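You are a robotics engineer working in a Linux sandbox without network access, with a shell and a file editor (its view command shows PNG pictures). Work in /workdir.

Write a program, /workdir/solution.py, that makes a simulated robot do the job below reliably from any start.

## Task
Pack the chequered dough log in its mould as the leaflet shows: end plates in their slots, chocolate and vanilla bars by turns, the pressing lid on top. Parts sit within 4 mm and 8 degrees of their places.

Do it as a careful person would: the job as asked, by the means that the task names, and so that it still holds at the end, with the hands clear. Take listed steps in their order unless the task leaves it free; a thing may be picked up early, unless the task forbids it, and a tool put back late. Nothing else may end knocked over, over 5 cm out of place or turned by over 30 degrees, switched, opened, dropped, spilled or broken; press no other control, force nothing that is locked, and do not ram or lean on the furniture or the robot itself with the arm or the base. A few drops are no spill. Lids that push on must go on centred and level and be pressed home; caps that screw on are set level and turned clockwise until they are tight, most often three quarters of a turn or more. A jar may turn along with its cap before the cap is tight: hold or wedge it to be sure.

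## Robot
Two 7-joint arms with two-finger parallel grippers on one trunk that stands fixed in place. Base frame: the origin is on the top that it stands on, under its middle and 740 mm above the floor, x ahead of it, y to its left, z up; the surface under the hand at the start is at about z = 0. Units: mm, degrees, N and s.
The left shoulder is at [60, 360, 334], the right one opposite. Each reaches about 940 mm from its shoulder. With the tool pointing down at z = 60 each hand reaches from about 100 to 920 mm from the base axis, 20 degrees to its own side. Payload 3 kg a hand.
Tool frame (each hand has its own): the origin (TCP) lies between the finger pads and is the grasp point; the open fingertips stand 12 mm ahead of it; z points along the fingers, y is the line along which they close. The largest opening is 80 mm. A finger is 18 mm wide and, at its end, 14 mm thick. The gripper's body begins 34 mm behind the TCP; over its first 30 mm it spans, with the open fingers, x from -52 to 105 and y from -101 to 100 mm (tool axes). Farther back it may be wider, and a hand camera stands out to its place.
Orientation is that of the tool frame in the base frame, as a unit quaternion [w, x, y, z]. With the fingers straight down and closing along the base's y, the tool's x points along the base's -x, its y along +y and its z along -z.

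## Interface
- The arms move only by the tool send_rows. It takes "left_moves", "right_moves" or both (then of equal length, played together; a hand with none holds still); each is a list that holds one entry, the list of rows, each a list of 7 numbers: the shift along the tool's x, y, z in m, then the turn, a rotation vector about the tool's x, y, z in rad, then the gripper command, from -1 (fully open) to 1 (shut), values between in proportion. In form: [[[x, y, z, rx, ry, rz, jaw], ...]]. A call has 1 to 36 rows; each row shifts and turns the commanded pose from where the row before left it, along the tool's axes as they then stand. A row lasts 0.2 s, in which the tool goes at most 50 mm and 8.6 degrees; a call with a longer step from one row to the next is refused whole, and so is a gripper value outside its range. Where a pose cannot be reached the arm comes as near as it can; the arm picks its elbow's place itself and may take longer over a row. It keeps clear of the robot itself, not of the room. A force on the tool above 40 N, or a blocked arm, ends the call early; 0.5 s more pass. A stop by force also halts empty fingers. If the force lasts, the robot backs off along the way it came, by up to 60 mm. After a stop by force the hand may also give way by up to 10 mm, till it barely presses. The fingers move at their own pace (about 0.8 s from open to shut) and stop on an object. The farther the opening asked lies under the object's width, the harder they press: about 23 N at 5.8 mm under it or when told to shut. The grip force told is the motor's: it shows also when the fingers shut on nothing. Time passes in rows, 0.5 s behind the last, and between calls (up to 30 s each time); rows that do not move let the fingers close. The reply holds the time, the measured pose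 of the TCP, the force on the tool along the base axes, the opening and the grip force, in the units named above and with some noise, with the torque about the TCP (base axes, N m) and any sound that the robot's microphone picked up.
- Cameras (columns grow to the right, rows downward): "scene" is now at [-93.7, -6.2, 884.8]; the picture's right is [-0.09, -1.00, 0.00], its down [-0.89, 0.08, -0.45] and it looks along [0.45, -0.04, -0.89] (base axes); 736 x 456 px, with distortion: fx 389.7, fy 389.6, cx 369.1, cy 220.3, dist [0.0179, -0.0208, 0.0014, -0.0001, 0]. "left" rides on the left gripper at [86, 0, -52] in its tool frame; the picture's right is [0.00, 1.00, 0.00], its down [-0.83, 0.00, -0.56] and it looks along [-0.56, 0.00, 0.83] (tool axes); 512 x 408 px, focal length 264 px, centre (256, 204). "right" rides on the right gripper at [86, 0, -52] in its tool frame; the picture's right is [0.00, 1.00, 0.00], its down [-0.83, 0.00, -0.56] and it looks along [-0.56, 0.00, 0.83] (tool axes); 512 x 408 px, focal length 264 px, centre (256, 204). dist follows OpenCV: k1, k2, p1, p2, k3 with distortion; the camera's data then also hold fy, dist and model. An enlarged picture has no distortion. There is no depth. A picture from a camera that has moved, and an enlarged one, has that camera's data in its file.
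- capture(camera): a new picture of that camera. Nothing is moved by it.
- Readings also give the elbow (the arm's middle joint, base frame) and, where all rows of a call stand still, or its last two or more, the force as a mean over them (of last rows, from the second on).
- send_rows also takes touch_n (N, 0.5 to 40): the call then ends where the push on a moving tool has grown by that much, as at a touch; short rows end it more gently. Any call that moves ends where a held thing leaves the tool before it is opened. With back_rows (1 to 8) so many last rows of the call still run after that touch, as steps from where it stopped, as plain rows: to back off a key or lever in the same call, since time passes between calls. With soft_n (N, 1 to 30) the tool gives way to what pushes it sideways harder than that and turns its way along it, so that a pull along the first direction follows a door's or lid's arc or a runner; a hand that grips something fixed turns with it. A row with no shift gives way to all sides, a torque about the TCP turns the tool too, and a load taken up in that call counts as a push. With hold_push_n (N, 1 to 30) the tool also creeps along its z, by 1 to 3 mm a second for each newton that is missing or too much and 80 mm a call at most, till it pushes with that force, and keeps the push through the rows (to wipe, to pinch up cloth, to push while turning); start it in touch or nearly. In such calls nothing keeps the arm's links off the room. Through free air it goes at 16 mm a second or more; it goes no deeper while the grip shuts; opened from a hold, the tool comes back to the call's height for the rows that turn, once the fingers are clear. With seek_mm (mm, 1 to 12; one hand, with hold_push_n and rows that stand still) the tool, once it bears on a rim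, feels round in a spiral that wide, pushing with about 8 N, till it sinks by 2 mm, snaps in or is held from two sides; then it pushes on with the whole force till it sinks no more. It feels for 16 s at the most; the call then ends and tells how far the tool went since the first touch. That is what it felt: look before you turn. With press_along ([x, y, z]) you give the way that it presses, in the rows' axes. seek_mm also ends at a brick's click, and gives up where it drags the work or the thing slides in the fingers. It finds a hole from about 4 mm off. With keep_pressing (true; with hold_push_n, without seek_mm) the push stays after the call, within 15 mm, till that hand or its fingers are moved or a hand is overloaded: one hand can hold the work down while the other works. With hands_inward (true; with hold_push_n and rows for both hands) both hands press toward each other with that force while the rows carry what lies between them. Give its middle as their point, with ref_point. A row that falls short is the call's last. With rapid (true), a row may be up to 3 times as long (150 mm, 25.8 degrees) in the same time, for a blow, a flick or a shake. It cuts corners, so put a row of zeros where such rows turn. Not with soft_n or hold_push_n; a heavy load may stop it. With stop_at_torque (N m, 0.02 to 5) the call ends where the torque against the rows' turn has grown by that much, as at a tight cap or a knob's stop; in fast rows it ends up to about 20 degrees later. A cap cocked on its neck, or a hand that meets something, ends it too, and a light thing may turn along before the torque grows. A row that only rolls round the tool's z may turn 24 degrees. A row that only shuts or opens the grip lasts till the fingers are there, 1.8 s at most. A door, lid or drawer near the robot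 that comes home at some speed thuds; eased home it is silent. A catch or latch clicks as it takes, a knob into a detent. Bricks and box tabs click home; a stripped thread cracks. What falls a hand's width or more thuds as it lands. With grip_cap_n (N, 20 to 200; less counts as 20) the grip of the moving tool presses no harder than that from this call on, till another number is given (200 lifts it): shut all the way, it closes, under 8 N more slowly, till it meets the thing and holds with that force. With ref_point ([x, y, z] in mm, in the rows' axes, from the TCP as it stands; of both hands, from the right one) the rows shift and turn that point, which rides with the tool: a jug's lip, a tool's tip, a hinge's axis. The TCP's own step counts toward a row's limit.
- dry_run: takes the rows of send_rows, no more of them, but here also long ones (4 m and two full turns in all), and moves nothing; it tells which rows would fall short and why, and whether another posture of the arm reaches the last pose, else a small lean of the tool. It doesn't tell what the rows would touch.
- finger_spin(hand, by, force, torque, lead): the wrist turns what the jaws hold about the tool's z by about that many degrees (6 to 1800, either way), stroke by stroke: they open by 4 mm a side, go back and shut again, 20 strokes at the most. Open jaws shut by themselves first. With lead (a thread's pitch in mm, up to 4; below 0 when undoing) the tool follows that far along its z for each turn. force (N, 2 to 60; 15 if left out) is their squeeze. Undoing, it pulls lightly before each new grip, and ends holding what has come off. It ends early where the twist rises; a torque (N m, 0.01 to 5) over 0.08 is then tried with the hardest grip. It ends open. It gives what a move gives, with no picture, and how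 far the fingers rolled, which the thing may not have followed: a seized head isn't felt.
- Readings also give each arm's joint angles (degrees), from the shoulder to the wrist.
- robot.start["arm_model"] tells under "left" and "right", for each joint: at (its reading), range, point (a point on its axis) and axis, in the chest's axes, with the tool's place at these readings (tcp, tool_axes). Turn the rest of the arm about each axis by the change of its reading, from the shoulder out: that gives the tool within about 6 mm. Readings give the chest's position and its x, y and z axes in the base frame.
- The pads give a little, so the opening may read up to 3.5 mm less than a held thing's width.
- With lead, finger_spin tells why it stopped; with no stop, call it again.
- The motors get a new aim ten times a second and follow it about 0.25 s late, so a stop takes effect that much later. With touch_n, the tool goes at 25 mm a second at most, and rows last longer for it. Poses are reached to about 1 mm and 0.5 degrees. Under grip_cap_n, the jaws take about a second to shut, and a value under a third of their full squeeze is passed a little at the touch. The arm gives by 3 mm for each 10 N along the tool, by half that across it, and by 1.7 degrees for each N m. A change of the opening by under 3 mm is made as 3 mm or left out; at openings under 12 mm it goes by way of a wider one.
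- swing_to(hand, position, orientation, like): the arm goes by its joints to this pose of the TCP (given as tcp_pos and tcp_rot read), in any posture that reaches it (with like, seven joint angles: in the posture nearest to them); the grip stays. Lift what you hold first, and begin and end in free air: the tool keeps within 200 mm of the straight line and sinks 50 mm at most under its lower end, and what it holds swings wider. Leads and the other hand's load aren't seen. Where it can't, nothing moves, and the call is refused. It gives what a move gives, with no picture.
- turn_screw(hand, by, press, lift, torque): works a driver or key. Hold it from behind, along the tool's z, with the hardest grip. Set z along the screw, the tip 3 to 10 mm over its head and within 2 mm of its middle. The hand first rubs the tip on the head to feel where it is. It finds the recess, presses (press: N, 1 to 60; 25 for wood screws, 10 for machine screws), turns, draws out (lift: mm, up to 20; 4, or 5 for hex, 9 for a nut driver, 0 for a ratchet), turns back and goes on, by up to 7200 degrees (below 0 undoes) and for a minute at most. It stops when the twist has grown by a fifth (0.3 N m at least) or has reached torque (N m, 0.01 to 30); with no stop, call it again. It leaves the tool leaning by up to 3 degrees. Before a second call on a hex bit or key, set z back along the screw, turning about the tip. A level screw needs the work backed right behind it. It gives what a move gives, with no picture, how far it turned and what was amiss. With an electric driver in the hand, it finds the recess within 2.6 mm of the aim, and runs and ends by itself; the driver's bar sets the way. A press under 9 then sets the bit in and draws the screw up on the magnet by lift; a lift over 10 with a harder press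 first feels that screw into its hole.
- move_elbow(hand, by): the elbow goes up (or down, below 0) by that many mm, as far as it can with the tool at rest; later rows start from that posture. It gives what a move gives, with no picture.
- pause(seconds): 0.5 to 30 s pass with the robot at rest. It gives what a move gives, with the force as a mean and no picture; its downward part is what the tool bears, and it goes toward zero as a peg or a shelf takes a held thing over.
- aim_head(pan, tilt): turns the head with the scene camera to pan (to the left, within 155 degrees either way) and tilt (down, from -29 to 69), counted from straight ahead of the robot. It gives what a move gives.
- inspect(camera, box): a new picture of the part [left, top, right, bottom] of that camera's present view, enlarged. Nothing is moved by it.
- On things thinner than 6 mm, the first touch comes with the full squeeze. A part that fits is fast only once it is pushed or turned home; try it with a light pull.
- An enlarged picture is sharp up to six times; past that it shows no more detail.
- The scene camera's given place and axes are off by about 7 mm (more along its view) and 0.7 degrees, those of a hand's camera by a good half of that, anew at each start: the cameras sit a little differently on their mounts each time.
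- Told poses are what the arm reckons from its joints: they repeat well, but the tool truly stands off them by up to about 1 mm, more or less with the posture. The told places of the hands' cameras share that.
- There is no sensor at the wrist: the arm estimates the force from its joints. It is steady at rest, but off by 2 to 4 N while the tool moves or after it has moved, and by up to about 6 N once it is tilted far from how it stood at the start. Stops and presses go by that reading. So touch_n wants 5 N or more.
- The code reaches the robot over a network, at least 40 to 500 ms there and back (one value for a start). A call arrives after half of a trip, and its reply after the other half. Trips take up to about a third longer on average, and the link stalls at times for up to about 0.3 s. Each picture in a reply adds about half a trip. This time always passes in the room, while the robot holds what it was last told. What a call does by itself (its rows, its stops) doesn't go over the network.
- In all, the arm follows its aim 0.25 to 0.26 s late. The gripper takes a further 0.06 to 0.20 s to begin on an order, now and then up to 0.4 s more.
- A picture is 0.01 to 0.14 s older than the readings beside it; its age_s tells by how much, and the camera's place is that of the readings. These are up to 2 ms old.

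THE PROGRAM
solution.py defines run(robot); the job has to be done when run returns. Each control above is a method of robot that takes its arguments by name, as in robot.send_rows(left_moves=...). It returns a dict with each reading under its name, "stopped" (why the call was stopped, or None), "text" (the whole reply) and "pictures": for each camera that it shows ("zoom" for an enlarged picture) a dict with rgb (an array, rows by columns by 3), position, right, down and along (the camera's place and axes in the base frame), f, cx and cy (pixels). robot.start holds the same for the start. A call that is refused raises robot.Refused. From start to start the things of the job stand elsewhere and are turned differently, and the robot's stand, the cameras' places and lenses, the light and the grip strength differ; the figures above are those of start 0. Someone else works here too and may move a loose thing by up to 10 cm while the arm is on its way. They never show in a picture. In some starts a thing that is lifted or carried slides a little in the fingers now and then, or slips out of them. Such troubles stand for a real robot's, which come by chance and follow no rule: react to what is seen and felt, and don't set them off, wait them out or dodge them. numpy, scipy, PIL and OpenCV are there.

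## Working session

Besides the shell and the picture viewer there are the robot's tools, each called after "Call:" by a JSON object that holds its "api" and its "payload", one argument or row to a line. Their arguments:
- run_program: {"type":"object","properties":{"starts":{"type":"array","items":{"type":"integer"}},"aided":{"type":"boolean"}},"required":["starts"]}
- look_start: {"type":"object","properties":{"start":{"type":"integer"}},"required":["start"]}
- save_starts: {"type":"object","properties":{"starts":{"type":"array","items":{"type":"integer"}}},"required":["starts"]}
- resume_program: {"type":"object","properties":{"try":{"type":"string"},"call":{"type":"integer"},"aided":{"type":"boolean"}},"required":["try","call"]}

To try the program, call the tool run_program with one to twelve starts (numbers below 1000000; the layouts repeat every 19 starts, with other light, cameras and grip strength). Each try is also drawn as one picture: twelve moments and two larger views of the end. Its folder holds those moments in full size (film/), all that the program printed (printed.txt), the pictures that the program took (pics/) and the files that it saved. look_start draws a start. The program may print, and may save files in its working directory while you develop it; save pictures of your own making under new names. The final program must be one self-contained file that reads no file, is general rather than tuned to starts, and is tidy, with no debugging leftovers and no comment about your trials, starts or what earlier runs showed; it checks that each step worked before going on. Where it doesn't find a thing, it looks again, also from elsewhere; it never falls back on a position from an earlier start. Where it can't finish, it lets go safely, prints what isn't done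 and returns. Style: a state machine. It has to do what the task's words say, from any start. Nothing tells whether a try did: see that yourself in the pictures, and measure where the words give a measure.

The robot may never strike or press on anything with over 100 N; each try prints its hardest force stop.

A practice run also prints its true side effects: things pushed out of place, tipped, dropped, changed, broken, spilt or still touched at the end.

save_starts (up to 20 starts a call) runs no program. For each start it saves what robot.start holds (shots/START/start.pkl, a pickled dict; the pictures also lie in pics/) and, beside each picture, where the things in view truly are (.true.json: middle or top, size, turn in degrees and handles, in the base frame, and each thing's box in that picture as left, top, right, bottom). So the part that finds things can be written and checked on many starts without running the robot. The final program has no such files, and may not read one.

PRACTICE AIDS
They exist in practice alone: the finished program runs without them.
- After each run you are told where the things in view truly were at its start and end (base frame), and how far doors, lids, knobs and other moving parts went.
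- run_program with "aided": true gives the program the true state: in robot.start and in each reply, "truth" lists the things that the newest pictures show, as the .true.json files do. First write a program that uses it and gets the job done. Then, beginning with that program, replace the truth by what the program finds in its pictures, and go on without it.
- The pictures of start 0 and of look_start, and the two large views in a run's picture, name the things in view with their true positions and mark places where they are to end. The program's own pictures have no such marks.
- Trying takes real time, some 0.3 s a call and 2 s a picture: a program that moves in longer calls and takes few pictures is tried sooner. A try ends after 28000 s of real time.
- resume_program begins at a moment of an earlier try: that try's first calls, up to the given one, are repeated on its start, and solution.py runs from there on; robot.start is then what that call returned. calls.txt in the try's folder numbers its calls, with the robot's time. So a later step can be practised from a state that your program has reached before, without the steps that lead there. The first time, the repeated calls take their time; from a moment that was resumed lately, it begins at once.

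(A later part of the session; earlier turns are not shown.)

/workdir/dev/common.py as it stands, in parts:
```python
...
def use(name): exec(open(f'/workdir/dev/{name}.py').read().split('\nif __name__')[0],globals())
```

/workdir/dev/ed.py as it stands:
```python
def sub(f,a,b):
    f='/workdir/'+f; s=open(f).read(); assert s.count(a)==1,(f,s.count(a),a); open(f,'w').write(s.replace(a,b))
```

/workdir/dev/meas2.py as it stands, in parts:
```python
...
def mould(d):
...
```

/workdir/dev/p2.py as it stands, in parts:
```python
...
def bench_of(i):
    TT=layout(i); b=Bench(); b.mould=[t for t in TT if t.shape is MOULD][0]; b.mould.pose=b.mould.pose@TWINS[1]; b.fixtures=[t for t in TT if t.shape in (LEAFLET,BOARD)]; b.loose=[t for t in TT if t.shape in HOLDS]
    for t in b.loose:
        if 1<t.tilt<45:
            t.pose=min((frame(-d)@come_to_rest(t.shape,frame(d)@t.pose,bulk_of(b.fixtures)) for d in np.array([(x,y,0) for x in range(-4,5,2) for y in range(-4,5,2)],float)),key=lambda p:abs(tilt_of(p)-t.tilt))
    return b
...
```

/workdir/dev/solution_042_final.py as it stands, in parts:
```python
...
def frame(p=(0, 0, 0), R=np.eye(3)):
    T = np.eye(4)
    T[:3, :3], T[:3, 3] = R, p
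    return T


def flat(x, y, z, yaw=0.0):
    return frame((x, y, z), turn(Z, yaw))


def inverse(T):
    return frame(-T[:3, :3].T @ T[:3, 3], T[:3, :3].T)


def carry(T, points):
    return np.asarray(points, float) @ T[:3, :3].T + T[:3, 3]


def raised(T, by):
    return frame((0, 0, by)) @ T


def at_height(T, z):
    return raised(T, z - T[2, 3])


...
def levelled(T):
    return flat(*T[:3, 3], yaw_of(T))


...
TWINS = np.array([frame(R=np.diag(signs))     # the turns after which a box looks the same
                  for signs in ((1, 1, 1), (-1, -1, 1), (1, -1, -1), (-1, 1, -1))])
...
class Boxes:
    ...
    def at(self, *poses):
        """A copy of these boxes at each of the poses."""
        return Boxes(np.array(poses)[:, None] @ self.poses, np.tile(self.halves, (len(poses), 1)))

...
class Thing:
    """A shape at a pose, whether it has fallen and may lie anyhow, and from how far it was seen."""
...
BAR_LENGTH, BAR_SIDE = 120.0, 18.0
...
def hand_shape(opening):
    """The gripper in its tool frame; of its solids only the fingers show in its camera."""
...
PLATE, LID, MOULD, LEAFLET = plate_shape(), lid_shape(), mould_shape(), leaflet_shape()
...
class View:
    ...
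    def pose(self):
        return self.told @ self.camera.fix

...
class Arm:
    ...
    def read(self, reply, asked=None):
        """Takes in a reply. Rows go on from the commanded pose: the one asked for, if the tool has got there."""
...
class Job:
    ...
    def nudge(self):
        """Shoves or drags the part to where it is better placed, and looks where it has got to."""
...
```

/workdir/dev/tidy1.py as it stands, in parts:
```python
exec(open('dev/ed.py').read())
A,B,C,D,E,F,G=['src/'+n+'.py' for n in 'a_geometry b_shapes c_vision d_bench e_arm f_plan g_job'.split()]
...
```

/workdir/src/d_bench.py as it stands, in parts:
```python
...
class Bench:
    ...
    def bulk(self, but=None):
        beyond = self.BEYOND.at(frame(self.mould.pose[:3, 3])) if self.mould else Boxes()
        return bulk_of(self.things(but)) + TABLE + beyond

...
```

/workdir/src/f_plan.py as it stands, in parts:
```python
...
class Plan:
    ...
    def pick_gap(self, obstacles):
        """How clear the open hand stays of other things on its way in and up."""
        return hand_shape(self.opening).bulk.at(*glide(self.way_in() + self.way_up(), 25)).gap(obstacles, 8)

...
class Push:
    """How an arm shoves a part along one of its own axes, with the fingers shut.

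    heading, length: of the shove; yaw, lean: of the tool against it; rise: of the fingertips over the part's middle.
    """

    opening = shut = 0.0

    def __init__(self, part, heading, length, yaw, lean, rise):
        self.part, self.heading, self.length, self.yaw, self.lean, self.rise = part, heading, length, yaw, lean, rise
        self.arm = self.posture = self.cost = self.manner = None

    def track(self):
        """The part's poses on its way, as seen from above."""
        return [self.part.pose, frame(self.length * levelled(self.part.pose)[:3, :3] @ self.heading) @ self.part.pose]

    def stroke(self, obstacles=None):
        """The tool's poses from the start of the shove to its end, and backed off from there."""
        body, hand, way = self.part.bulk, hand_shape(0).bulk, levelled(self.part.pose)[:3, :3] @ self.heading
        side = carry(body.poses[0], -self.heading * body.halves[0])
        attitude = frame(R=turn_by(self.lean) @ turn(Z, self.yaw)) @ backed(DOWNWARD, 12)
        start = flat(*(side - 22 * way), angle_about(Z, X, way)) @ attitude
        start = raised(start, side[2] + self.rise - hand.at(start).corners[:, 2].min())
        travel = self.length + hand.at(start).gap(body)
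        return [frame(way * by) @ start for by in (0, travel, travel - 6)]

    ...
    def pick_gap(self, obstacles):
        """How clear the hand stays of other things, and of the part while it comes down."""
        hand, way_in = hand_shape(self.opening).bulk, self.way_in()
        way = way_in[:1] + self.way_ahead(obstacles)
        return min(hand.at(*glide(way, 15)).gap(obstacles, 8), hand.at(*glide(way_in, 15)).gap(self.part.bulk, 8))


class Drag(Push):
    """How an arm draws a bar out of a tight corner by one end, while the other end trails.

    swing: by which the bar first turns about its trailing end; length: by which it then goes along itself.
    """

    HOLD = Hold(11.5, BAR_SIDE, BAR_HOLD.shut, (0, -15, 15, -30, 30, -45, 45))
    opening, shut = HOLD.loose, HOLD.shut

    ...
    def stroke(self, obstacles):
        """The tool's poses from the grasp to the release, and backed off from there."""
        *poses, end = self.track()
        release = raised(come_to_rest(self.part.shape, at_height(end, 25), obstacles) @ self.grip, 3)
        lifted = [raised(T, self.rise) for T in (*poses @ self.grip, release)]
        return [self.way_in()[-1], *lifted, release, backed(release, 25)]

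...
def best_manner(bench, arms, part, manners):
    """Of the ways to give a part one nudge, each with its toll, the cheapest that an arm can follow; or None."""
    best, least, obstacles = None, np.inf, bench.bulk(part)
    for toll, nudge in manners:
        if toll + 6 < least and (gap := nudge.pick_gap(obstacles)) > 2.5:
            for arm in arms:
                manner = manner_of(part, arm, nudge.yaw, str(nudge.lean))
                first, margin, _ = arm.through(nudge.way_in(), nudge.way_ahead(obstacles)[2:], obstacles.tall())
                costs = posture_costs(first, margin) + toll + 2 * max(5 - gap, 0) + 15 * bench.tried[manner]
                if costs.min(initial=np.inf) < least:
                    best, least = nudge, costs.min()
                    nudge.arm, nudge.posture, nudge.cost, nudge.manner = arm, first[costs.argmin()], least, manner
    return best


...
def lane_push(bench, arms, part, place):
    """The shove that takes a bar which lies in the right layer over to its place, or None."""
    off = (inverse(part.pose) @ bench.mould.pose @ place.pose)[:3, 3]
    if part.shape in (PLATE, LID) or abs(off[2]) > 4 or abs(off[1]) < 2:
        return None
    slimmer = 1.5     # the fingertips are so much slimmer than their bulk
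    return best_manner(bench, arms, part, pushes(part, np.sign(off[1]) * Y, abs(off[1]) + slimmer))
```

Call:
{"api": "run_program", "payload": {
  "starts": [1002,1007,1011,1003],
  "aided": true
}}

```text
start 1002: the program ran to its end; ended at 1504 s after 963 calls; force stops 0; side effects: none; picture: runs/044_start1002/film.png
truly, at the start (base frame, mm): chocolate dough bar middle [256.0, 284.0, 19.0], turned -123.0 degrees; vanilla dough bar middle [238.0, -219.0, 19.0], turned 156.0 degrees; chocolate dough bar middle [312.0, 197.0, 19.0], turned -96.0 degrees; vanilla dough bar middle [290.0, -283.0, 19.0], turned 0.0 degrees; chocolate dough bar middle [361.0, 192.0, 19.0], turned -96.0 degrees; vanilla dough bar middle [298.0, -339.0, 19.0], turned 176.0 degrees; chocolate dough bar middle [411.0, 186.0, 19.0], turned -96.0 degrees; vanilla dough bar middle [255.0, -426.0, 18.0], turned -103.0 degrees; chocolate dough bar middle [501.0, 233.0, 18.0], turned -142.0 degrees; end plate middle [400.0, -365.0, 51.0], turned -90.0 degrees; end plate middle [460.0, -365.0, 51.0], turned -90.0 degrees; pressing lid middle [446.0, -226.0, 28.0], turned 9.0 degrees; mould parts board middle [360.0, -310.0, 12.0], turned -90.0 degrees; leaflet middle [636.0, -65.0, 133.0], turned -88.0 degrees; log mould middle [370.0, -50.0, 43.0], turned -90.0 degrees; dough bar board middle [361.0, 192.0, 5.0], turned -96.0 degrees
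truly, at the end (base frame, mm): chocolate dough bar middle [353.0, -49.0, 65.0], turned -90.0 degrees; chocolate dough bar middle [351.0, -51.0, 29.0], turned -90.0 degrees; vanilla dough bar middle [351.0, -51.0, 47.0], turned -90.0 degrees; chocolate dough bar middle [389.0, -50.0, 65.0], turned 90.0 degrees; end plate middle [370.0, -114.0, 61.0], turned 0.0 degrees; end plate middle [371.0, 15.0, 61.0], turned -179.0 degrees; pressing lid middle [370.0, -50.0, 92.0], turned 90.0 degrees
setback in approach: the left hand has no room at the vanilla bar
setback in close_in: the chocolate bar is no longer where it was
setback in approach: the right hand has no room at the vanilla bar
the log is packed

start 1007: the program ran to its end; ended at 406 s after 281 calls; force stops 0; side effects: none; picture: runs/044_start1007/film.png
truly, at the start (base frame, mm): chocolate dough bar middle [262.0, 254.0, 19.0], turned -74.0 degrees; vanilla dough bar middle [292.0, -94.0, 19.0], turned -18.0 degrees; chocolate dough bar middle [319.0, 328.0, 19.0], turned -94.0 degrees; vanilla dough bar middle [274.0, -172.0, 19.0], turned -4.0 degrees; chocolate dough bar middle [372.0, 232.0, 19.0], turned -180.0 degrees; vanilla dough bar middle [271.0, -226.0, 19.0], turned -4.0 degrees; chocolate dough bar middle [419.0, 321.0, 19.0], turned -94.0 degrees; vanilla dough bar middle [259.0, -312.0, 19.0], turned 88.0 degrees; chocolate dough bar middle [488.0, 198.0, 18.0], turned 99.0 degrees; end plate middle [379.0, -261.0, 51.0], turned -94.0 degrees; end plate middle [439.0, -265.0, 51.0], turned -94.0 degrees; pressing lid middle [418.0, -175.0, 28.0], turned 167.0 degrees; leaflet middle [656.0, 74.0, 133.0], turned -91.0 degrees; mould parts board middle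 [342.0, -203.0, 12.0], turned -94.0 degrees; dough bar board middle [369.0, 324.0, 5.0], turned -94.0 degrees; log mould middle [370.0, 50.0, 43.0], turned -90.0 degrees
truly, at the end (base frame, mm): chocolate dough bar middle [262.0, 254.0, 19.0], turned -74.0 degrees; vanilla dough bar middle [292.0, -94.0, 19.0], turned -18.0 degrees; chocolate dough bar middle [319.0, 328.0, 19.0], turned -94.0 degrees; vanilla dough bar middle [274.0, -172.0, 19.0], turned -4.0 degrees; chocolate dough bar middle [372.0, 232.0, 19.0], turned -180.0 degrees; vanilla dough bar middle [271.0, -226.0, 19.0], turned -4.0 degrees; chocolate dough bar middle [383.0, 52.0, 29.0], turned -90.0 degrees; vanilla dough bar middle [259.0, -312.0, 19.0], turned 88.0 degrees; chocolate dough bar middle [488.0, 198.0, 18.0], turned 99.0 degrees; end plate middle [371.0, -14.0, 61.0], turned 0.0 degrees; end plate middle [370.0, 115.0, 61.0], turned -180.0 degrees; pressing lid middle [418.0, -175.0, 28.0], turned 167.0 degrees
not done: bar 1 of layer 1, bar 2 of layer 1, bar 3 of layer 1, bar 1 of layer 2, bar 2 of layer 2, bar 3 of layer 2, bar 1 of layer 3, bar 2 of layer 3, bar 3 of layer 3, pressing lid

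start 1011: the program ran to its end; ended at 1127 s after 664 calls; force stops 0; side effects: none; picture: runs/044_start1011/film.png
truly, at the start (base frame, mm): chocolate dough bar middle [223.0, 182.0, 18.0], turned 91.0 degrees; vanilla dough bar middle [253.0, -107.0, 19.0], turned 172.0 degrees; chocolate dough bar middle [285.0, 294.0, 19.0], turned -121.0 degrees; vanilla dough bar middle [281.0, -175.0, 19.0], turned 6.0 degrees; chocolate dough bar middle [350.0, 306.0, 19.0], turned -89.0 degrees; vanilla dough bar middle [286.0, -229.0, 19.0], turned 6.0 degrees; chocolate dough bar middle [392.0, 227.0, 19.0], turned 94.0 degrees; vanilla dough bar middle [228.0, -329.0, 17.0], turned -138.0 degrees; chocolate dough bar middle [485.0, 327.0, 18.0], turned -131.0 degrees; end plate middle [398.0, -246.0, 51.0], turned -84.0 degrees; end plate middle [458.0, -240.0, 51.0], turned -84.0 degrees; pressing lid middle [416.0, -134.0, 28.0], turned 6.0 degrees; leaflet middle [646.0, 25.0, 133.0], turned -92.0 degrees; log mould middle [370.0, 50.0, 43.0], turned -90.0 degrees; mould parts board middle [353.0, -195.0, 12.0], turned -84.0 degrees; dough bar board middle [350.0, 306.0, 5.0], turned -89.0 degrees
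truly, at the end (base frame, mm): chocolate dough bar middle [223.0, 182.0, 18.0], turned 91.0 degrees; vanilla dough bar middle [253.0, -107.0, 19.0], turned 172.0 degrees; chocolate dough bar middle [285.0, 294.0, 19.0], turned -121.0 degrees; vanilla dough bar middle [281.0, -175.0, 19.0], turned 6.0 degrees; chocolate dough bar middle [350.0, 306.0, 19.0], turned -89.0 degrees; vanilla dough bar middle [286.0, -229.0, 19.0], turned 6.0 degrees; chocolate dough bar middle [392.0, 227.0, 19.0], turned 94.0 degrees; vanilla dough bar middle [228.0, -329.0, 17.0], turned -138.0 degrees; chocolate dough bar middle [383.0, 50.0, 29.0], turned 90.0 degrees; end plate middle [370.0, -14.0, 61.0], turned 0.0 degrees; end plate middle [369.0, 114.0, 61.0], turned 0.0 degrees; pressing lid middle [416.0, -134.0, 28.0], turned 6.0 degrees
setback in approach: the right hand has no room at the chocolate bar
setback in approach: the right hand has no room at the chocolate bar
setback in approach: the left hand has no room at the chocolate bar
setback in approach: the left hand has no room at the chocolate bar
setback in approach: the right hand has no room at the chocolate bar
setback in approach: the left hand has no room at the chocolate bar
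setback in approach: the right hand has no room at the chocolate bar
setback in approach: the left hand has no room at the chocolate bar
setback in approach: the right hand has no room at the chocolate bar
setback in approach: the right hand has no room at the chocolate bar
setback in approach: the left hand has no room at the chocolate bar
setback in approach: the right hand has no room at the chocolate bar
not done: bar 1 of layer 1, bar 2 of layer 1, bar 3 of layer 1, bar 1 of layer 2, bar 2 of layer 2, bar 3 of layer 2, bar 1 of layer 3, bar 2 of layer 3, bar 3 of layer 3, pressing lid

start 1003: the program ran to its end; ended at 1005 s after 637 calls; force stops 0; side effects: none; picture: runs/044_start1003/film.png
truly, at the start (base frame, mm): chocolate dough bar middle [191.0, 244.0, 18.0], turned 74.0 degrees; vanilla dough bar middle [184.0, -35.0, 9.0], turned 4.0 degrees; chocolate dough bar middle [243.0, 401.0, 19.0], turned -55.0 degrees; vanilla dough bar middle [252.0, -137.0, 19.0], turned 1.0 degrees; chocolate dough bar middle [295.0, 288.0, 19.0], turned 150.0 degrees; vanilla dough bar middle [264.0, -191.0, 19.0], turned -169.0 degrees; chocolate dough bar middle [373.0, 434.0, 19.0], turned 73.0 degrees; vanilla dough bar middle [189.0, -255.0, 18.0], turned 22.0 degrees; chocolate dough bar middle [419.0, 281.0, 19.0], turned -102.0 degrees; end plate middle [364.0, -216.0, 51.0], turned -89.0 degrees; end plate middle [424.0, -215.0, 51.0], turned -89.0 degrees; pressing lid middle [394.0, -67.0, 28.0], turned 25.0 degrees; leaflet middle [580.0, 85.0, 133.0], turned -90.0 degrees; dough bar board middle [308.0, 369.0, 5.0], turned -86.0 degrees; log mould middle [320.0, 100.0, 43.0], turned -90.0 degrees; mould parts board middle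 [323.0, -162.0, 12.0], turned -89.0 degrees
truly, at the end (base frame, mm): chocolate dough bar middle [191.0, 244.0, 18.0], turned 74.0 degrees; vanilla dough bar middle [184.0, -35.0, 9.0], turned 4.0 degrees; chocolate dough bar middle [243.0, 401.0, 19.0], turned -55.0 degrees; vanilla dough bar middle [252.0, -137.0, 19.0], turned 1.0 degrees; chocolate dough bar middle [333.0, 101.0, 29.0], turned 90.0 degrees; vanilla dough bar middle [264.0, -191.0, 19.0], turned -169.0 degrees; chocolate dough bar middle [373.0, 434.0, 19.0], turned 73.0 degrees; vanilla dough bar middle [189.0, -255.0, 18.0], turned 22.0 degrees; chocolate dough bar middle [419.0, 281.0, 19.0], turned -102.0 degrees; end plate middle [321.0, 35.0, 61.0], turned 0.0 degrees; end plate middle [319.0, 165.0, 61.0], turned 0.0 degrees; pressing lid middle [394.0, -67.0, 28.0], turned 25.0 degrees
setback in approach: the right hand has no room at the chocolate bar
setback in approach: the left hand has no room at the chocolate bar
setback in approach: the left hand has no room at the chocolate bar
setback in approach: the right hand has no room at the chocolate bar
setback in approach: the left hand has no room at the chocolate bar
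setback in approach: the left hand has no room at the chocolate bar
setback in approach: the right hand has no room at the chocolate bar
setback in approach: the left hand has no room at the chocolate bar
setback in approach: the right hand has no room at the chocolate bar
setback in approach: the right hand has no room at the chocolate bar
setback in approach: the left hand has no room at the chocolate bar
setback in approach: the right hand has no room at the chocolate bar
setback in approach: the left hand has no room at the chocolate bar
not done: bar 1 of layer 1, bar 2 of layer 1, bar 3 of layer 1, bar 1 of layer 2, bar 2 of layer 2, bar 3 of layer 2, bar 1 of layer 3, bar 2 of layer 3, bar 3 of layer 3, pressing lid
```

```bash
cd /workdir; for s in 1007 1011 1002; do echo == $s; grep -n "^choose\|^nudge\|^grasp\|^revisit\|^search\|plan \|!!\|STOPPED\|REFUSED\|HARNESS\|SEEN\|dry.*short" runs/044_start$s/log.txt | awk '/HARNESS/{f=1} f' | grep -v choose | head -$([ $s = 1002 ] && echo 90 || echo 16) | cut -c1-170; done
```

```text
== 1007
158:   HARNESS off by 6.1
172:   SEEN bar 1 of layer 1 [array([ 2.3,  5.9,  0.3,  0. ,  0.4, -0. ])]
174:revisit #123 t=190 cpu=45 bar 1 of layer 1
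181:   SEEN bar 1 of layer 1 [array([ 2.3,  5.8,  0.1,  0. ,  0.4, -0.1])]
183:revisit #128 t=197 cpu=47 bar 1 of layer 1
190:   SEEN bar 1 of layer 1 [array([2.4, 5.8, 0.1, 0.1, 0.4, 0. ])]
192:revisit #133 t=203 cpu=50 bar 1 of layer 1
199:   SEEN bar 1 of layer 1 [array([ 1.5,  5.7, -0.1,  0. , -0. ,  0. ])]
201:revisit #138 t=209 cpu=53 bar 1 of layer 1
208:   SEEN bar 1 of layer 1 [array([ 2.2,  5.8,  0.1,  0.1,  0.5, -0. ])]
210:revisit #143 t=216 cpu=56 bar 1 of layer 1
217:   SEEN bar 1 of layer 1 [array([ 2.4,  5.8,  0.2,  0. ,  0.5, -0.1])]
219:revisit #148 t=222 cpu=59 bar 1 of layer 1
226:   SEEN bar 1 of layer 1 [array([ 2.3,  5.9,  0.3,  0. ,  0.5, -0.1])]
228:revisit #153 t=230 cpu=62 bar 1 of layer 1
235:   SEEN bar 1 of layer 1 [array([ 2.3,  5.8,  0.2,  0.1,  0.4, -0. ])]
== 1011
164:   HARNESS off by 5.6
178:   SEEN bar 1 of layer 1 [array([-1.1,  5.4, -0.4,  0. , -0.2,  0.1])]
180:   plan left [383.5  49.5  28.4] cost 31 Push [390.4  49.5  28.4   0.2  -0.1  89.9] -90 [ 0. 42.  0.] 4.5
191:nudge #135 t=224 cpu=60 bar 1 of layer 1
204:revisit #143 t=238 cpu=61 bar 1 of layer 1
211:   SEEN bar 1 of layer 1 [array([-0.7,  5.6,  0. , -0.1, -0.4,  0.1])]
213:search #148 t=245 cpu=63 bar 1 of layer 1
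223:   plan right [383.2  50.1  29.7] cost 11 Push [390.2  50.1  29.7   0.2  -0.4  89.9] 90 [0. 0. 0.] 4.5
233:  !! Setback('the right hand has no room at the chocolate bar')
237:revisit #162 t=271 cpu=74 bar 1 of layer 1
244:   SEEN bar 1 of layer 1 [array([-1. ,  5.4, -0.3,  0.1, -0.1, -0. ])]
246:   plan right [382.9  49.8  28.5] cost 31 Push [389.7  49.8  28.5   0.2   0.   90.3] 90 [ 0. 42.  0.] 4.5
255:  !! Setback('the right hand has no room at the chocolate bar')
259:revisit #178 t=298 cpu=77 bar 1 of layer 1
266:   SEEN bar 1 of layer 1 [array([-1.4,  5.3, -0.8,  0.4, -0. ,  0. ])]
268:   plan left [383.2  49.1  27.6] cost 34 Push [390.1  49.1  27.6   0.3   0.3  90.4] 90 [ 0. 42.  0.] 4.5
== 1002
156:   HARNESS off by 6.1
170:   SEEN bar 1 of layer 1 [array([-0.8,  5.6,  0.2, -0.1,  0.1,  0.3])]
172:   plan left [382.4 -51.9  29.8] cost 11 Push [389.5 -51.9  29.8  -0.1   0.   90. ] -90 [0. 0. 0.] 4.5
183:nudge #140 t=224 cpu=50 bar 1 of layer 1
195:revisit #148 t=238 cpu=51 bar 1 of layer 1
202:   SEEN bar 1 of layer 1 [array([-1.5, -0.4, -0.1,  0.1, -0.2,  0.1])]
205:   plan left [ 235.8 -219.8   18.9] cost 14 [  0.    0.   13.5   0.    0.  180. ] 28 0
222:grasp #162 t=256 cpu=55 bar 2 of layer 1
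234:   HARNESS off by 5.7
248:   SEEN bar 2 of layer 1 [array([-1.2,  5.1, -0.4,  0.2, -0.5,  0.2])]
250:   plan left [364.1 -52.5  28.9] cost 24 Push [370.7 -52.6  28.9   0.6  -0.2  89.8] -90 [ -0. -25.  -0.] 4.5
259:  !! Setback('the left hand has no room at the vanilla bar')
263:revisit #188 t=296 cpu=60 bar 2 of layer 1
270:   SEEN bar 2 of layer 1 [array([ 0.9,  5.3,  0.5, -0.1,  0.3,  0.1])]
272:   plan left [363.9 -50.2  30.2] cost 10 Push [370.7 -50.2  30.2  -0.3   0.2  89.7] -90 [0. 0. 0.] 4.5
281:nudge #199 t=308 cpu=63 bar 2 of layer 1
293:revisit #207 t=321 cpu=64 bar 2 of layer 1
300:   SEEN bar 2 of layer 1 [array([-0.9, -0.5, -0.3,  0.2,  0.1, -0.5])]
303:   plan left [360.5 191.4  19. ] cost 14 [  0.    0.   13.5   0.    0.  180. ] 28 0
315:  !! Setback('the chocolate bar is no longer where it was')
319:search #224 t=348 cpu=67 bar 3 of layer 1
328:   plan left [407.5 235.1  19. ] cost 12 [  0.    0.   13.5   0.    0.  180. ] 28 0
343:grasp #243 t=377 cpu=76 bar 3 of layer 1
368:   SEEN bar 3 of layer 1 [array([-1.1,  0.2,  0.1,  0. , -0. , -0.2])]
371:   plan left [ 288.7 -285.1   18.9] cost 10 [ 0.   0.  13.5  0.   0.   0. ] 28 0
385:grasp #274 t=423 cpu=81 bar 1 of layer 2
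397:   HARNESS off by 4.7
411:   SEEN bar 1 of layer 2 [array([ 0.1,  4.6, -0.3,  0.1,  0.2,  0.3])]
413:   plan right [383.5 -51.   47.1] cost 6 Push [389.6 -51.   47.1  -0.1   0.2  90. ] 90 [0. 0. 0.] -4.0
422:nudge #302 t=463 cpu=86 bar 1 of layer 2
435:revisit #310 t=476 cpu=88 bar 1 of layer 2
442:   SEEN bar 1 of layer 2 [array([-0.4,  2.9, -0.4,  0.1,  0.1,  0.2])]
444:   plan left [385.4 -50.1  46.5] cost 9 Push [389.7 -50.1  46.5  -0.    0.2  90.5] 90 [0. 0. 0.] -4.0
454:nudge #328 t=505 cpu=91 bar 1 of layer 2
466:revisit #336 t=518 cpu=92 bar 1 of layer 2
473:   SEEN bar 1 of layer 2 [array([-1.1,  2.7, -0.6,  0.1, -0.1,  0.3])]
475:   plan right [385.4 -52.4  46.7] cost 10 Push [389.6 -52.4  46.7   0.2   0.   90. ] -90 [0. 0. 0.] 4.5
485:  !! Setback('the right hand has no room at the vanilla bar')
489:revisit #358 t=556 cpu=95 bar 1 of layer 2
496:   SEEN bar 1 of layer 2 [array([-0.4,  2.8, -0.4,  0.1,  0.2,  0.2])]
498:   plan left [385.5 -50.1  46.6] cost 12 Push [389.8 -50.   46.6  -0.1   0.3  90.6] -90 [-12.  -0.  -0.] 4.5
508:nudge #379 t=590 cpu=101 bar 1 of layer 2
520:revisit #387 t=605 cpu=104 bar 1 of layer 2
527:   SEEN bar 1 of layer 2 [array([-0.7, -0.5,  0.1,  0. , -0.2,  0.1])]
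530:   plan right [310.9 197.1  19. ] cost 11 [ 0.   0.  13.5  0.   0.   0. ] 28 0
544:grasp #403 t=630 cpu=108 bar 2 of layer 2
556:   HARNESS off by 5.3
570:   SEEN bar 2 of layer 2 [array([ 1.3,  2.8, -0.5,  0. ,  0.3, -1.5])]
572:   plan right [366.9 -48.6  46.8] cost 8 Push [371.3 -48.7  46.8  -0.2   0.2  88.8] 90 [0. 0. 0.] -4.0
581:nudge #428 t=662 cpu=112 bar 2 of layer 2
595:revisit #436 t=675 cpu=116 bar 2 of layer 2
602:   SEEN bar 2 of layer 2 [array([-0.3,  3.2, -0.5, -0. , -0.4, -0.6])]
604:   plan left [366.3 -50.2  46.5] cost 10 Push [371.  -50.2  46.5   0.3  -0.3  89.7] 90 [0. 0. 0.] -4.0
614:nudge #454 t=706 cpu=119 bar 2 of layer 2
625:revisit #462 t=719 cpu=119 bar 2 of layer 2
632:   SEEN bar 2 of layer 2 [array([-0.3,  3. , -0.6, -0. , -0.5, -0.9])]
634:   plan right [366.2 -51.6  46.6] cost 10 Push [370.7 -51.7  46.6   0.4  -0.4  88.8] -90 [0. 0. 0.] 4.5
644:nudge #484 t=753 cpu=124 bar 2 of layer 2
659:revisit #492 t=767 cpu=129 bar 2 of layer 2
666:   SEEN bar 2 of layer 2 [array([ 1.7, -0.8,  0.6,  0. ,  0.5, -0.5])]
669:   plan left [ 298.7 -339.6   18.9] cost 16 [ 0.   0.  13.5  0.   0.   0. ] 28 0
683:grasp #519 t=813 cpu=132 bar 3 of layer 2
708:   SEEN bar 3 of layer 2 [array([-0.5,  0.1, -0.1, -0.1,  0.2,  0.2])]
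711:   plan left [500.7 228.6  18.5] cost 26 [ 0.   0.  13.5  0.   0.   0. ] 32 4
724:grasp #548 t=852 cpu=136 bar 1 of layer 3
736:   HARNESS off by 4.3
750:   SEEN bar 1 of layer 3 [array([-0.1,  5.4, -0.1,  0.1,  0.4, -0.1])]
752:   plan right [382.6 -51.3  64.9] cost 12 Push [389.5 -51.3  64.9  -0.3   0.4  89.5] 90 [-12.  -0.  -0.] -4.0
761:nudge #575 t=894 cpu=141 bar 1 of layer 3
772:revisit #583 t=906 cpu=141 bar 1 of layer 3
779:   SEEN bar 1 of layer 3 [array([0.3, 3.2, 0. , 0.1, 0.5, 0.3])]
781:   plan left [385.  -49.5  65.2] cost 12 Push [389.7 -49.4  65.2  -0.3   0.4  90.6] -90 [12.  0.  0.] -4.0
790:nudge #599 t=929 cpu=145 bar 1 of layer 3
804:revisit #607 t=942 cpu=149 bar 1 of layer 3
811:   SEEN bar 1 of layer 3 [array([-0.1,  3.2, -0.3,  0.1,  0.1,  0.3])]
813:   plan right [384.8 -51.3  65. ] cost 12 Push [389.6 -51.4  65.    0.    0.2  89.9] 90 [12.  0.  0.] -4.0
822:nudge #620 t=963 cpu=154 bar 1 of layer 3
833:revisit #628 t=977 cpu=154 bar 1 of layer 3
840:   SEEN bar 1 of layer 3 [array([-0.2,  3.2, -0.1,  0. ,  0.1,  0.3])]
842:   plan right [385.1 -50.   65.2] cost 14 Push [389.8 -49.9  65.2  -0.1   0.1  90.6] -90 [12.  0.  0.] -4.0
851:nudge #641 t=994 cpu=158 bar 1 of layer 3
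862:revisit #649 t=1006 cpu=158 bar 1 of layer 3
869:   SEEN bar 1 of layer 3 [array([-0.1,  3.2, -0. ,  0. ,  0. ,  0.2])]
871:   plan left [385.3 -49.7  65.2] cost 13 Push [390.  -49.7  65.2   0.    0.1  90.5] 90 [12.  0.  0.] -4.0
881:nudge #665 t=1029 cpu=162 bar 1 of layer 3
893:revisit #673 t=1043 cpu=163 bar 1 of layer 3
900:   SEEN bar 1 of layer 3 [array([-0.2,  3.2, -0.5,  0.2,  0.1,  0.3])]
902:   plan left [384.9 -51.6  64.6] cost 10 Push [389.5 -51.6  64.6   0.1   0.2  89.9] -90 [ -0. -12.  -0.] -4.0
912:nudge #686 t=1061 cpu=168 bar 1 of layer 3
923:revisit #694 t=1076 cpu=168 bar 1 of layer 3
```

```bash
cd /workdir; export OMP_NUM_THREADS=1 OPENBLAS_NUM_THREADS=1; python - <<'EOF'
exec(open('dev/ed.py').read())
D,F='src/d_bench.py','src/f_plan.py'
sub(F,"""    opening = shut = 0.0

""","""    opening = shut = 0.0
    least_gap = 2.5

""")
sub(F,"""        body, hand, way = self.part.bulk, hand_shape(0).bulk, levelled(self.part.pose)[:3, :3] @ self.heading
""","""        pose, hand = self.track()[0], hand_shape(0).bulk
        body, way = self.part.shape.bulk.at(pose), levelled(pose)[:3, :3] @ self.heading
""")
sub(F,'''class Drag(Push):''','''class LanePush(Push):
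    """How an arm shoves a bar in the mould over to its seat, with the back of a finger, from between the posts."""

    least_gap = 1.0

    def __init__(self, part, seat, yaw):
        self.part, self.seat = part, seat
        super().__init__(part, -np.sign(self.off) * Y, abs(self.off) + 1, yaw, 0 * X, BAR_SIDE / 4)

    @property
    def off(self):
        return carry(inverse(self.seat), self.part.pose[:3, 3])[1]

    def track(self):
        start = self.seat @ frame(self.off * Y)
        return [start, start @ frame(self.length * self.heading)]


class Drag(Push):''')
sub(F,"(gap := nudge.pick_gap(obstacles)) > 2.5:","(gap := nudge.pick_gap(obstacles)) > nudge.least_gap:")
s=open(F).read(); a=s.index("    off = (inverse(part.pose) @ bench.mould.pose")
open(F,'w').write(s[:a]+"""    seat = levelled(bench.mould.pose @ place.pose)
    seat[2, 3] = place.pose[2, 3]
    off = carry(inverse(seat), part.pose[:3, 3])
    if part.shape in (PLATE, LID) or abs(off[2]) > 4 or abs(off[1]) < 2:
        return None
    return best_manner(bench, arms, part, [(0, LanePush(part, seat, yaw)) for yaw in (-90, 90)])
""")
sub(F,"""    seat = levelled(bench.mould.pose @ place.pose)
    seat[2, 3] = place.pose[2, 3]
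""","""    seat = at_height(bench.mould.pose @ place.pose, place.pose[2, 3])
""")
EOF
cat > dev/g5.py <<'EOF'
exec(open('/workdir/dev/common.py').read()); use('p2')
np.set_printoptions(precision=1)
for i in (0,1,2,3,4,13):
  for k in (2,3,5,6,8,9):
    out=[]
    for off,yaw in ((3,0),(6,2),(15,-8),(19,0),(37,0)):
        b=bench_of(i); b.loose=[]
        for p in b.places[:k]: p.sits=p.pose
        for p in b.places[:2]: p.sits=raised(p.pose,.8)
        pl=b.places[k]
        if pl.pose[1,3]+off>19.1: continue
        part=Thing(pl.shape,b.mould.pose@pl.pose@flat(1.5,off,-.7,yaw)@TWINS[i%4]); b.loose=[part]
        n=lane_push(b,arms,part,pl)
        out.append(n and f'{n.arm.name[0]}{n.cost:.0f} g{n.pick_gap(b.bulk(part)):.1f} end{carry(inverse(n.seat),n.stroke()[1][:3,3])}')
    print(i,b.mould.pose[:2,3],pl.name,*out)
EOF
python dev/g5.py | cut -c1-230 | awk 'NR<8 || /None/'
```

```text
0 [370.  50.] bar 1 of layer 1 l8 g1.7 end[-0.  22.  16.5] l8 g1.7 end[-0.  22.  16.5] l8 g1.7 end[ 0.  22.  16.5] l8 g1.7 end[ 0.  22.  16.5] l8 g1.7 end[-0.  22.  16.5]
0 [370.  50.] bar 2 of layer 1 l8 g1.7 end[ 0.  22.  16.5] l8 g1.7 end[ 0.  22.  16.5] l8 g1.7 end[ 0.  22.  16.5] l8 g1.7 end[ 0.  22.  16.5]
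0 [370.  50.] bar 1 of layer 2 l1 g8.0 end[-0.  22.  16.5] l1 g7.7 end[-0.  22.  16.5] l1 g6.2 end[ 0.  22.  16.5] l1 g8.0 end[ 0.  22.  16.5] l1 g8.0 end[-0.  22.  16.5]
0 [370.  50.] bar 2 of layer 2 l1 g8.0 end[ 0.  22.  16.5] l1 g7.7 end[ 0.  22.  16.5] l1 g6.2 end[ 0.  22.  16.5] l1 g8.0 end[ 0.  22.  16.5]
0 [370.  50.] bar 1 of layer 3 l1 g8.0 end[-0.  22.  16.5] l1 g7.7 end[-0.  22.  16.5] l1 g6.2 end[ 0.  22.  16.5] l1 g8.0 end[ 0.  22.  16.5] l1 g8.0 end[-0.  22.  16.5]
0 [370.  50.] bar 2 of layer 3 l1 g8.0 end[ 0.  22.  16.5] l1 g7.7 end[ 0.  22.  16.5] l1 g6.2 end[ 0.  22.  16.5] l1 g8.0 end[ 0.  22.  16.5]
1 [370. -50.] bar 1 of layer 1 r8 g1.7 end[-0.  22.  16.5] r8 g1.7 end[-0.  22.  16.5] r8 g1.7 end[ 0.  22.  16.5] r8 g1.7 end[ 0.  22.  16.5] r8 g1.7 end[-0.  22.  16.5]
```

```bash
cd /workdir && ls && cat build.sh && wc -l src/* && ls runs | tail -5 && ls dev
```

```text
__pycache__
build.sh
dev
pics
runs
shots
solution.py
src
src_024
start0
cd /workdir; case "$1" in final) cat src/*.py;; "") cat src/*.py dev/debug.py;; *) cat src/*.py dev/debug.py dev/$1.py;; esac > solution.py; python -m py_compile solution.py && wc -l solution.py
  255 src/a_geometry.py
  167 src/b_shapes.py
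  423 src/c_vision.py
  155 src/d_bench.py
  159 src/e_arm.py
  362 src/f_plan.py
  351 src/g_job.py
 1872 total
043_start1010
044_start1002
044_start1003
044_start1007
044_start1011
a.png
b.png
b1.py
b2.py
b3.py
b4.py
b5.py
c1.py
c2.py
c_vision_041.py
cases.pkl
common.py
debug.py
dragtest.py
drop.py
e1.py
e10.py
e11.py
e2.py
e3.py
e4.py
e5.py
e6.py
e7.py
e8.py
e9.py
ed.py
endhold.py
fit_ml0.png
fit_ml1.png
fit_ml2.png
fit_ml3.png
fit_ml4.png
fit_mr0.png
fit_mr1.png
fit_mr2.png
fit_mr3.png
fit_mr4.png
fit_mr5.png
fit_mr6.png
g1.py
g2.py
g3.py
g3_old.out
g4.py
g5.py
h0.py
h1.py
h10.py
h11.py
h2.py
h3.py
h4.py
h5.py
h6.py
h7.py
h8.py
h9.py
k1.py
k2.py
k3.py
k4.py
k5.py
keep.py
kin.py
l1.py
l2.py
l3.py
l4.py
l5.py
l6.py
lane.py
lg.sh
lib0.py
lp.sh
m0.png
m1.png
m2.png
meas.py
meas2.py
o1.out
o2.out
o3.out
only.py
p1.py
p10.py
p11.py
p12.py
p13.py
p13_bar.out
p13_bar2.out
p13_lid.out
p14.py
p15.py
p16.py
p2.out
p2.py
p2a.out
p2b.out
p3.py
p4.py
p5.py
p6.py
p7.py
p8.py
p8_0.out
p9.py
q1.py
q2.py
r1.py
rect.py
refit.py
s0.py
s1.py
s2.py
s3.py
s4.py
sheet.py
sheet1.py
solution_038.py
solution_042_final.py
src_021
src_041
survey.py
swingtest.py
t1.py
tidy1.py
tile.py
top.py
u0.py
u1.py
u1_0.pkl
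u1_1.pkl
u2.py
u3.py
unused.py
v1.py
v2.py
vs.py
w0.py
w1.py
w1_0.pkl
w1_1.pkl
w2.py
w2_0.pkl
w2_1.pkl
w3.py
w4.py
w5.py
```

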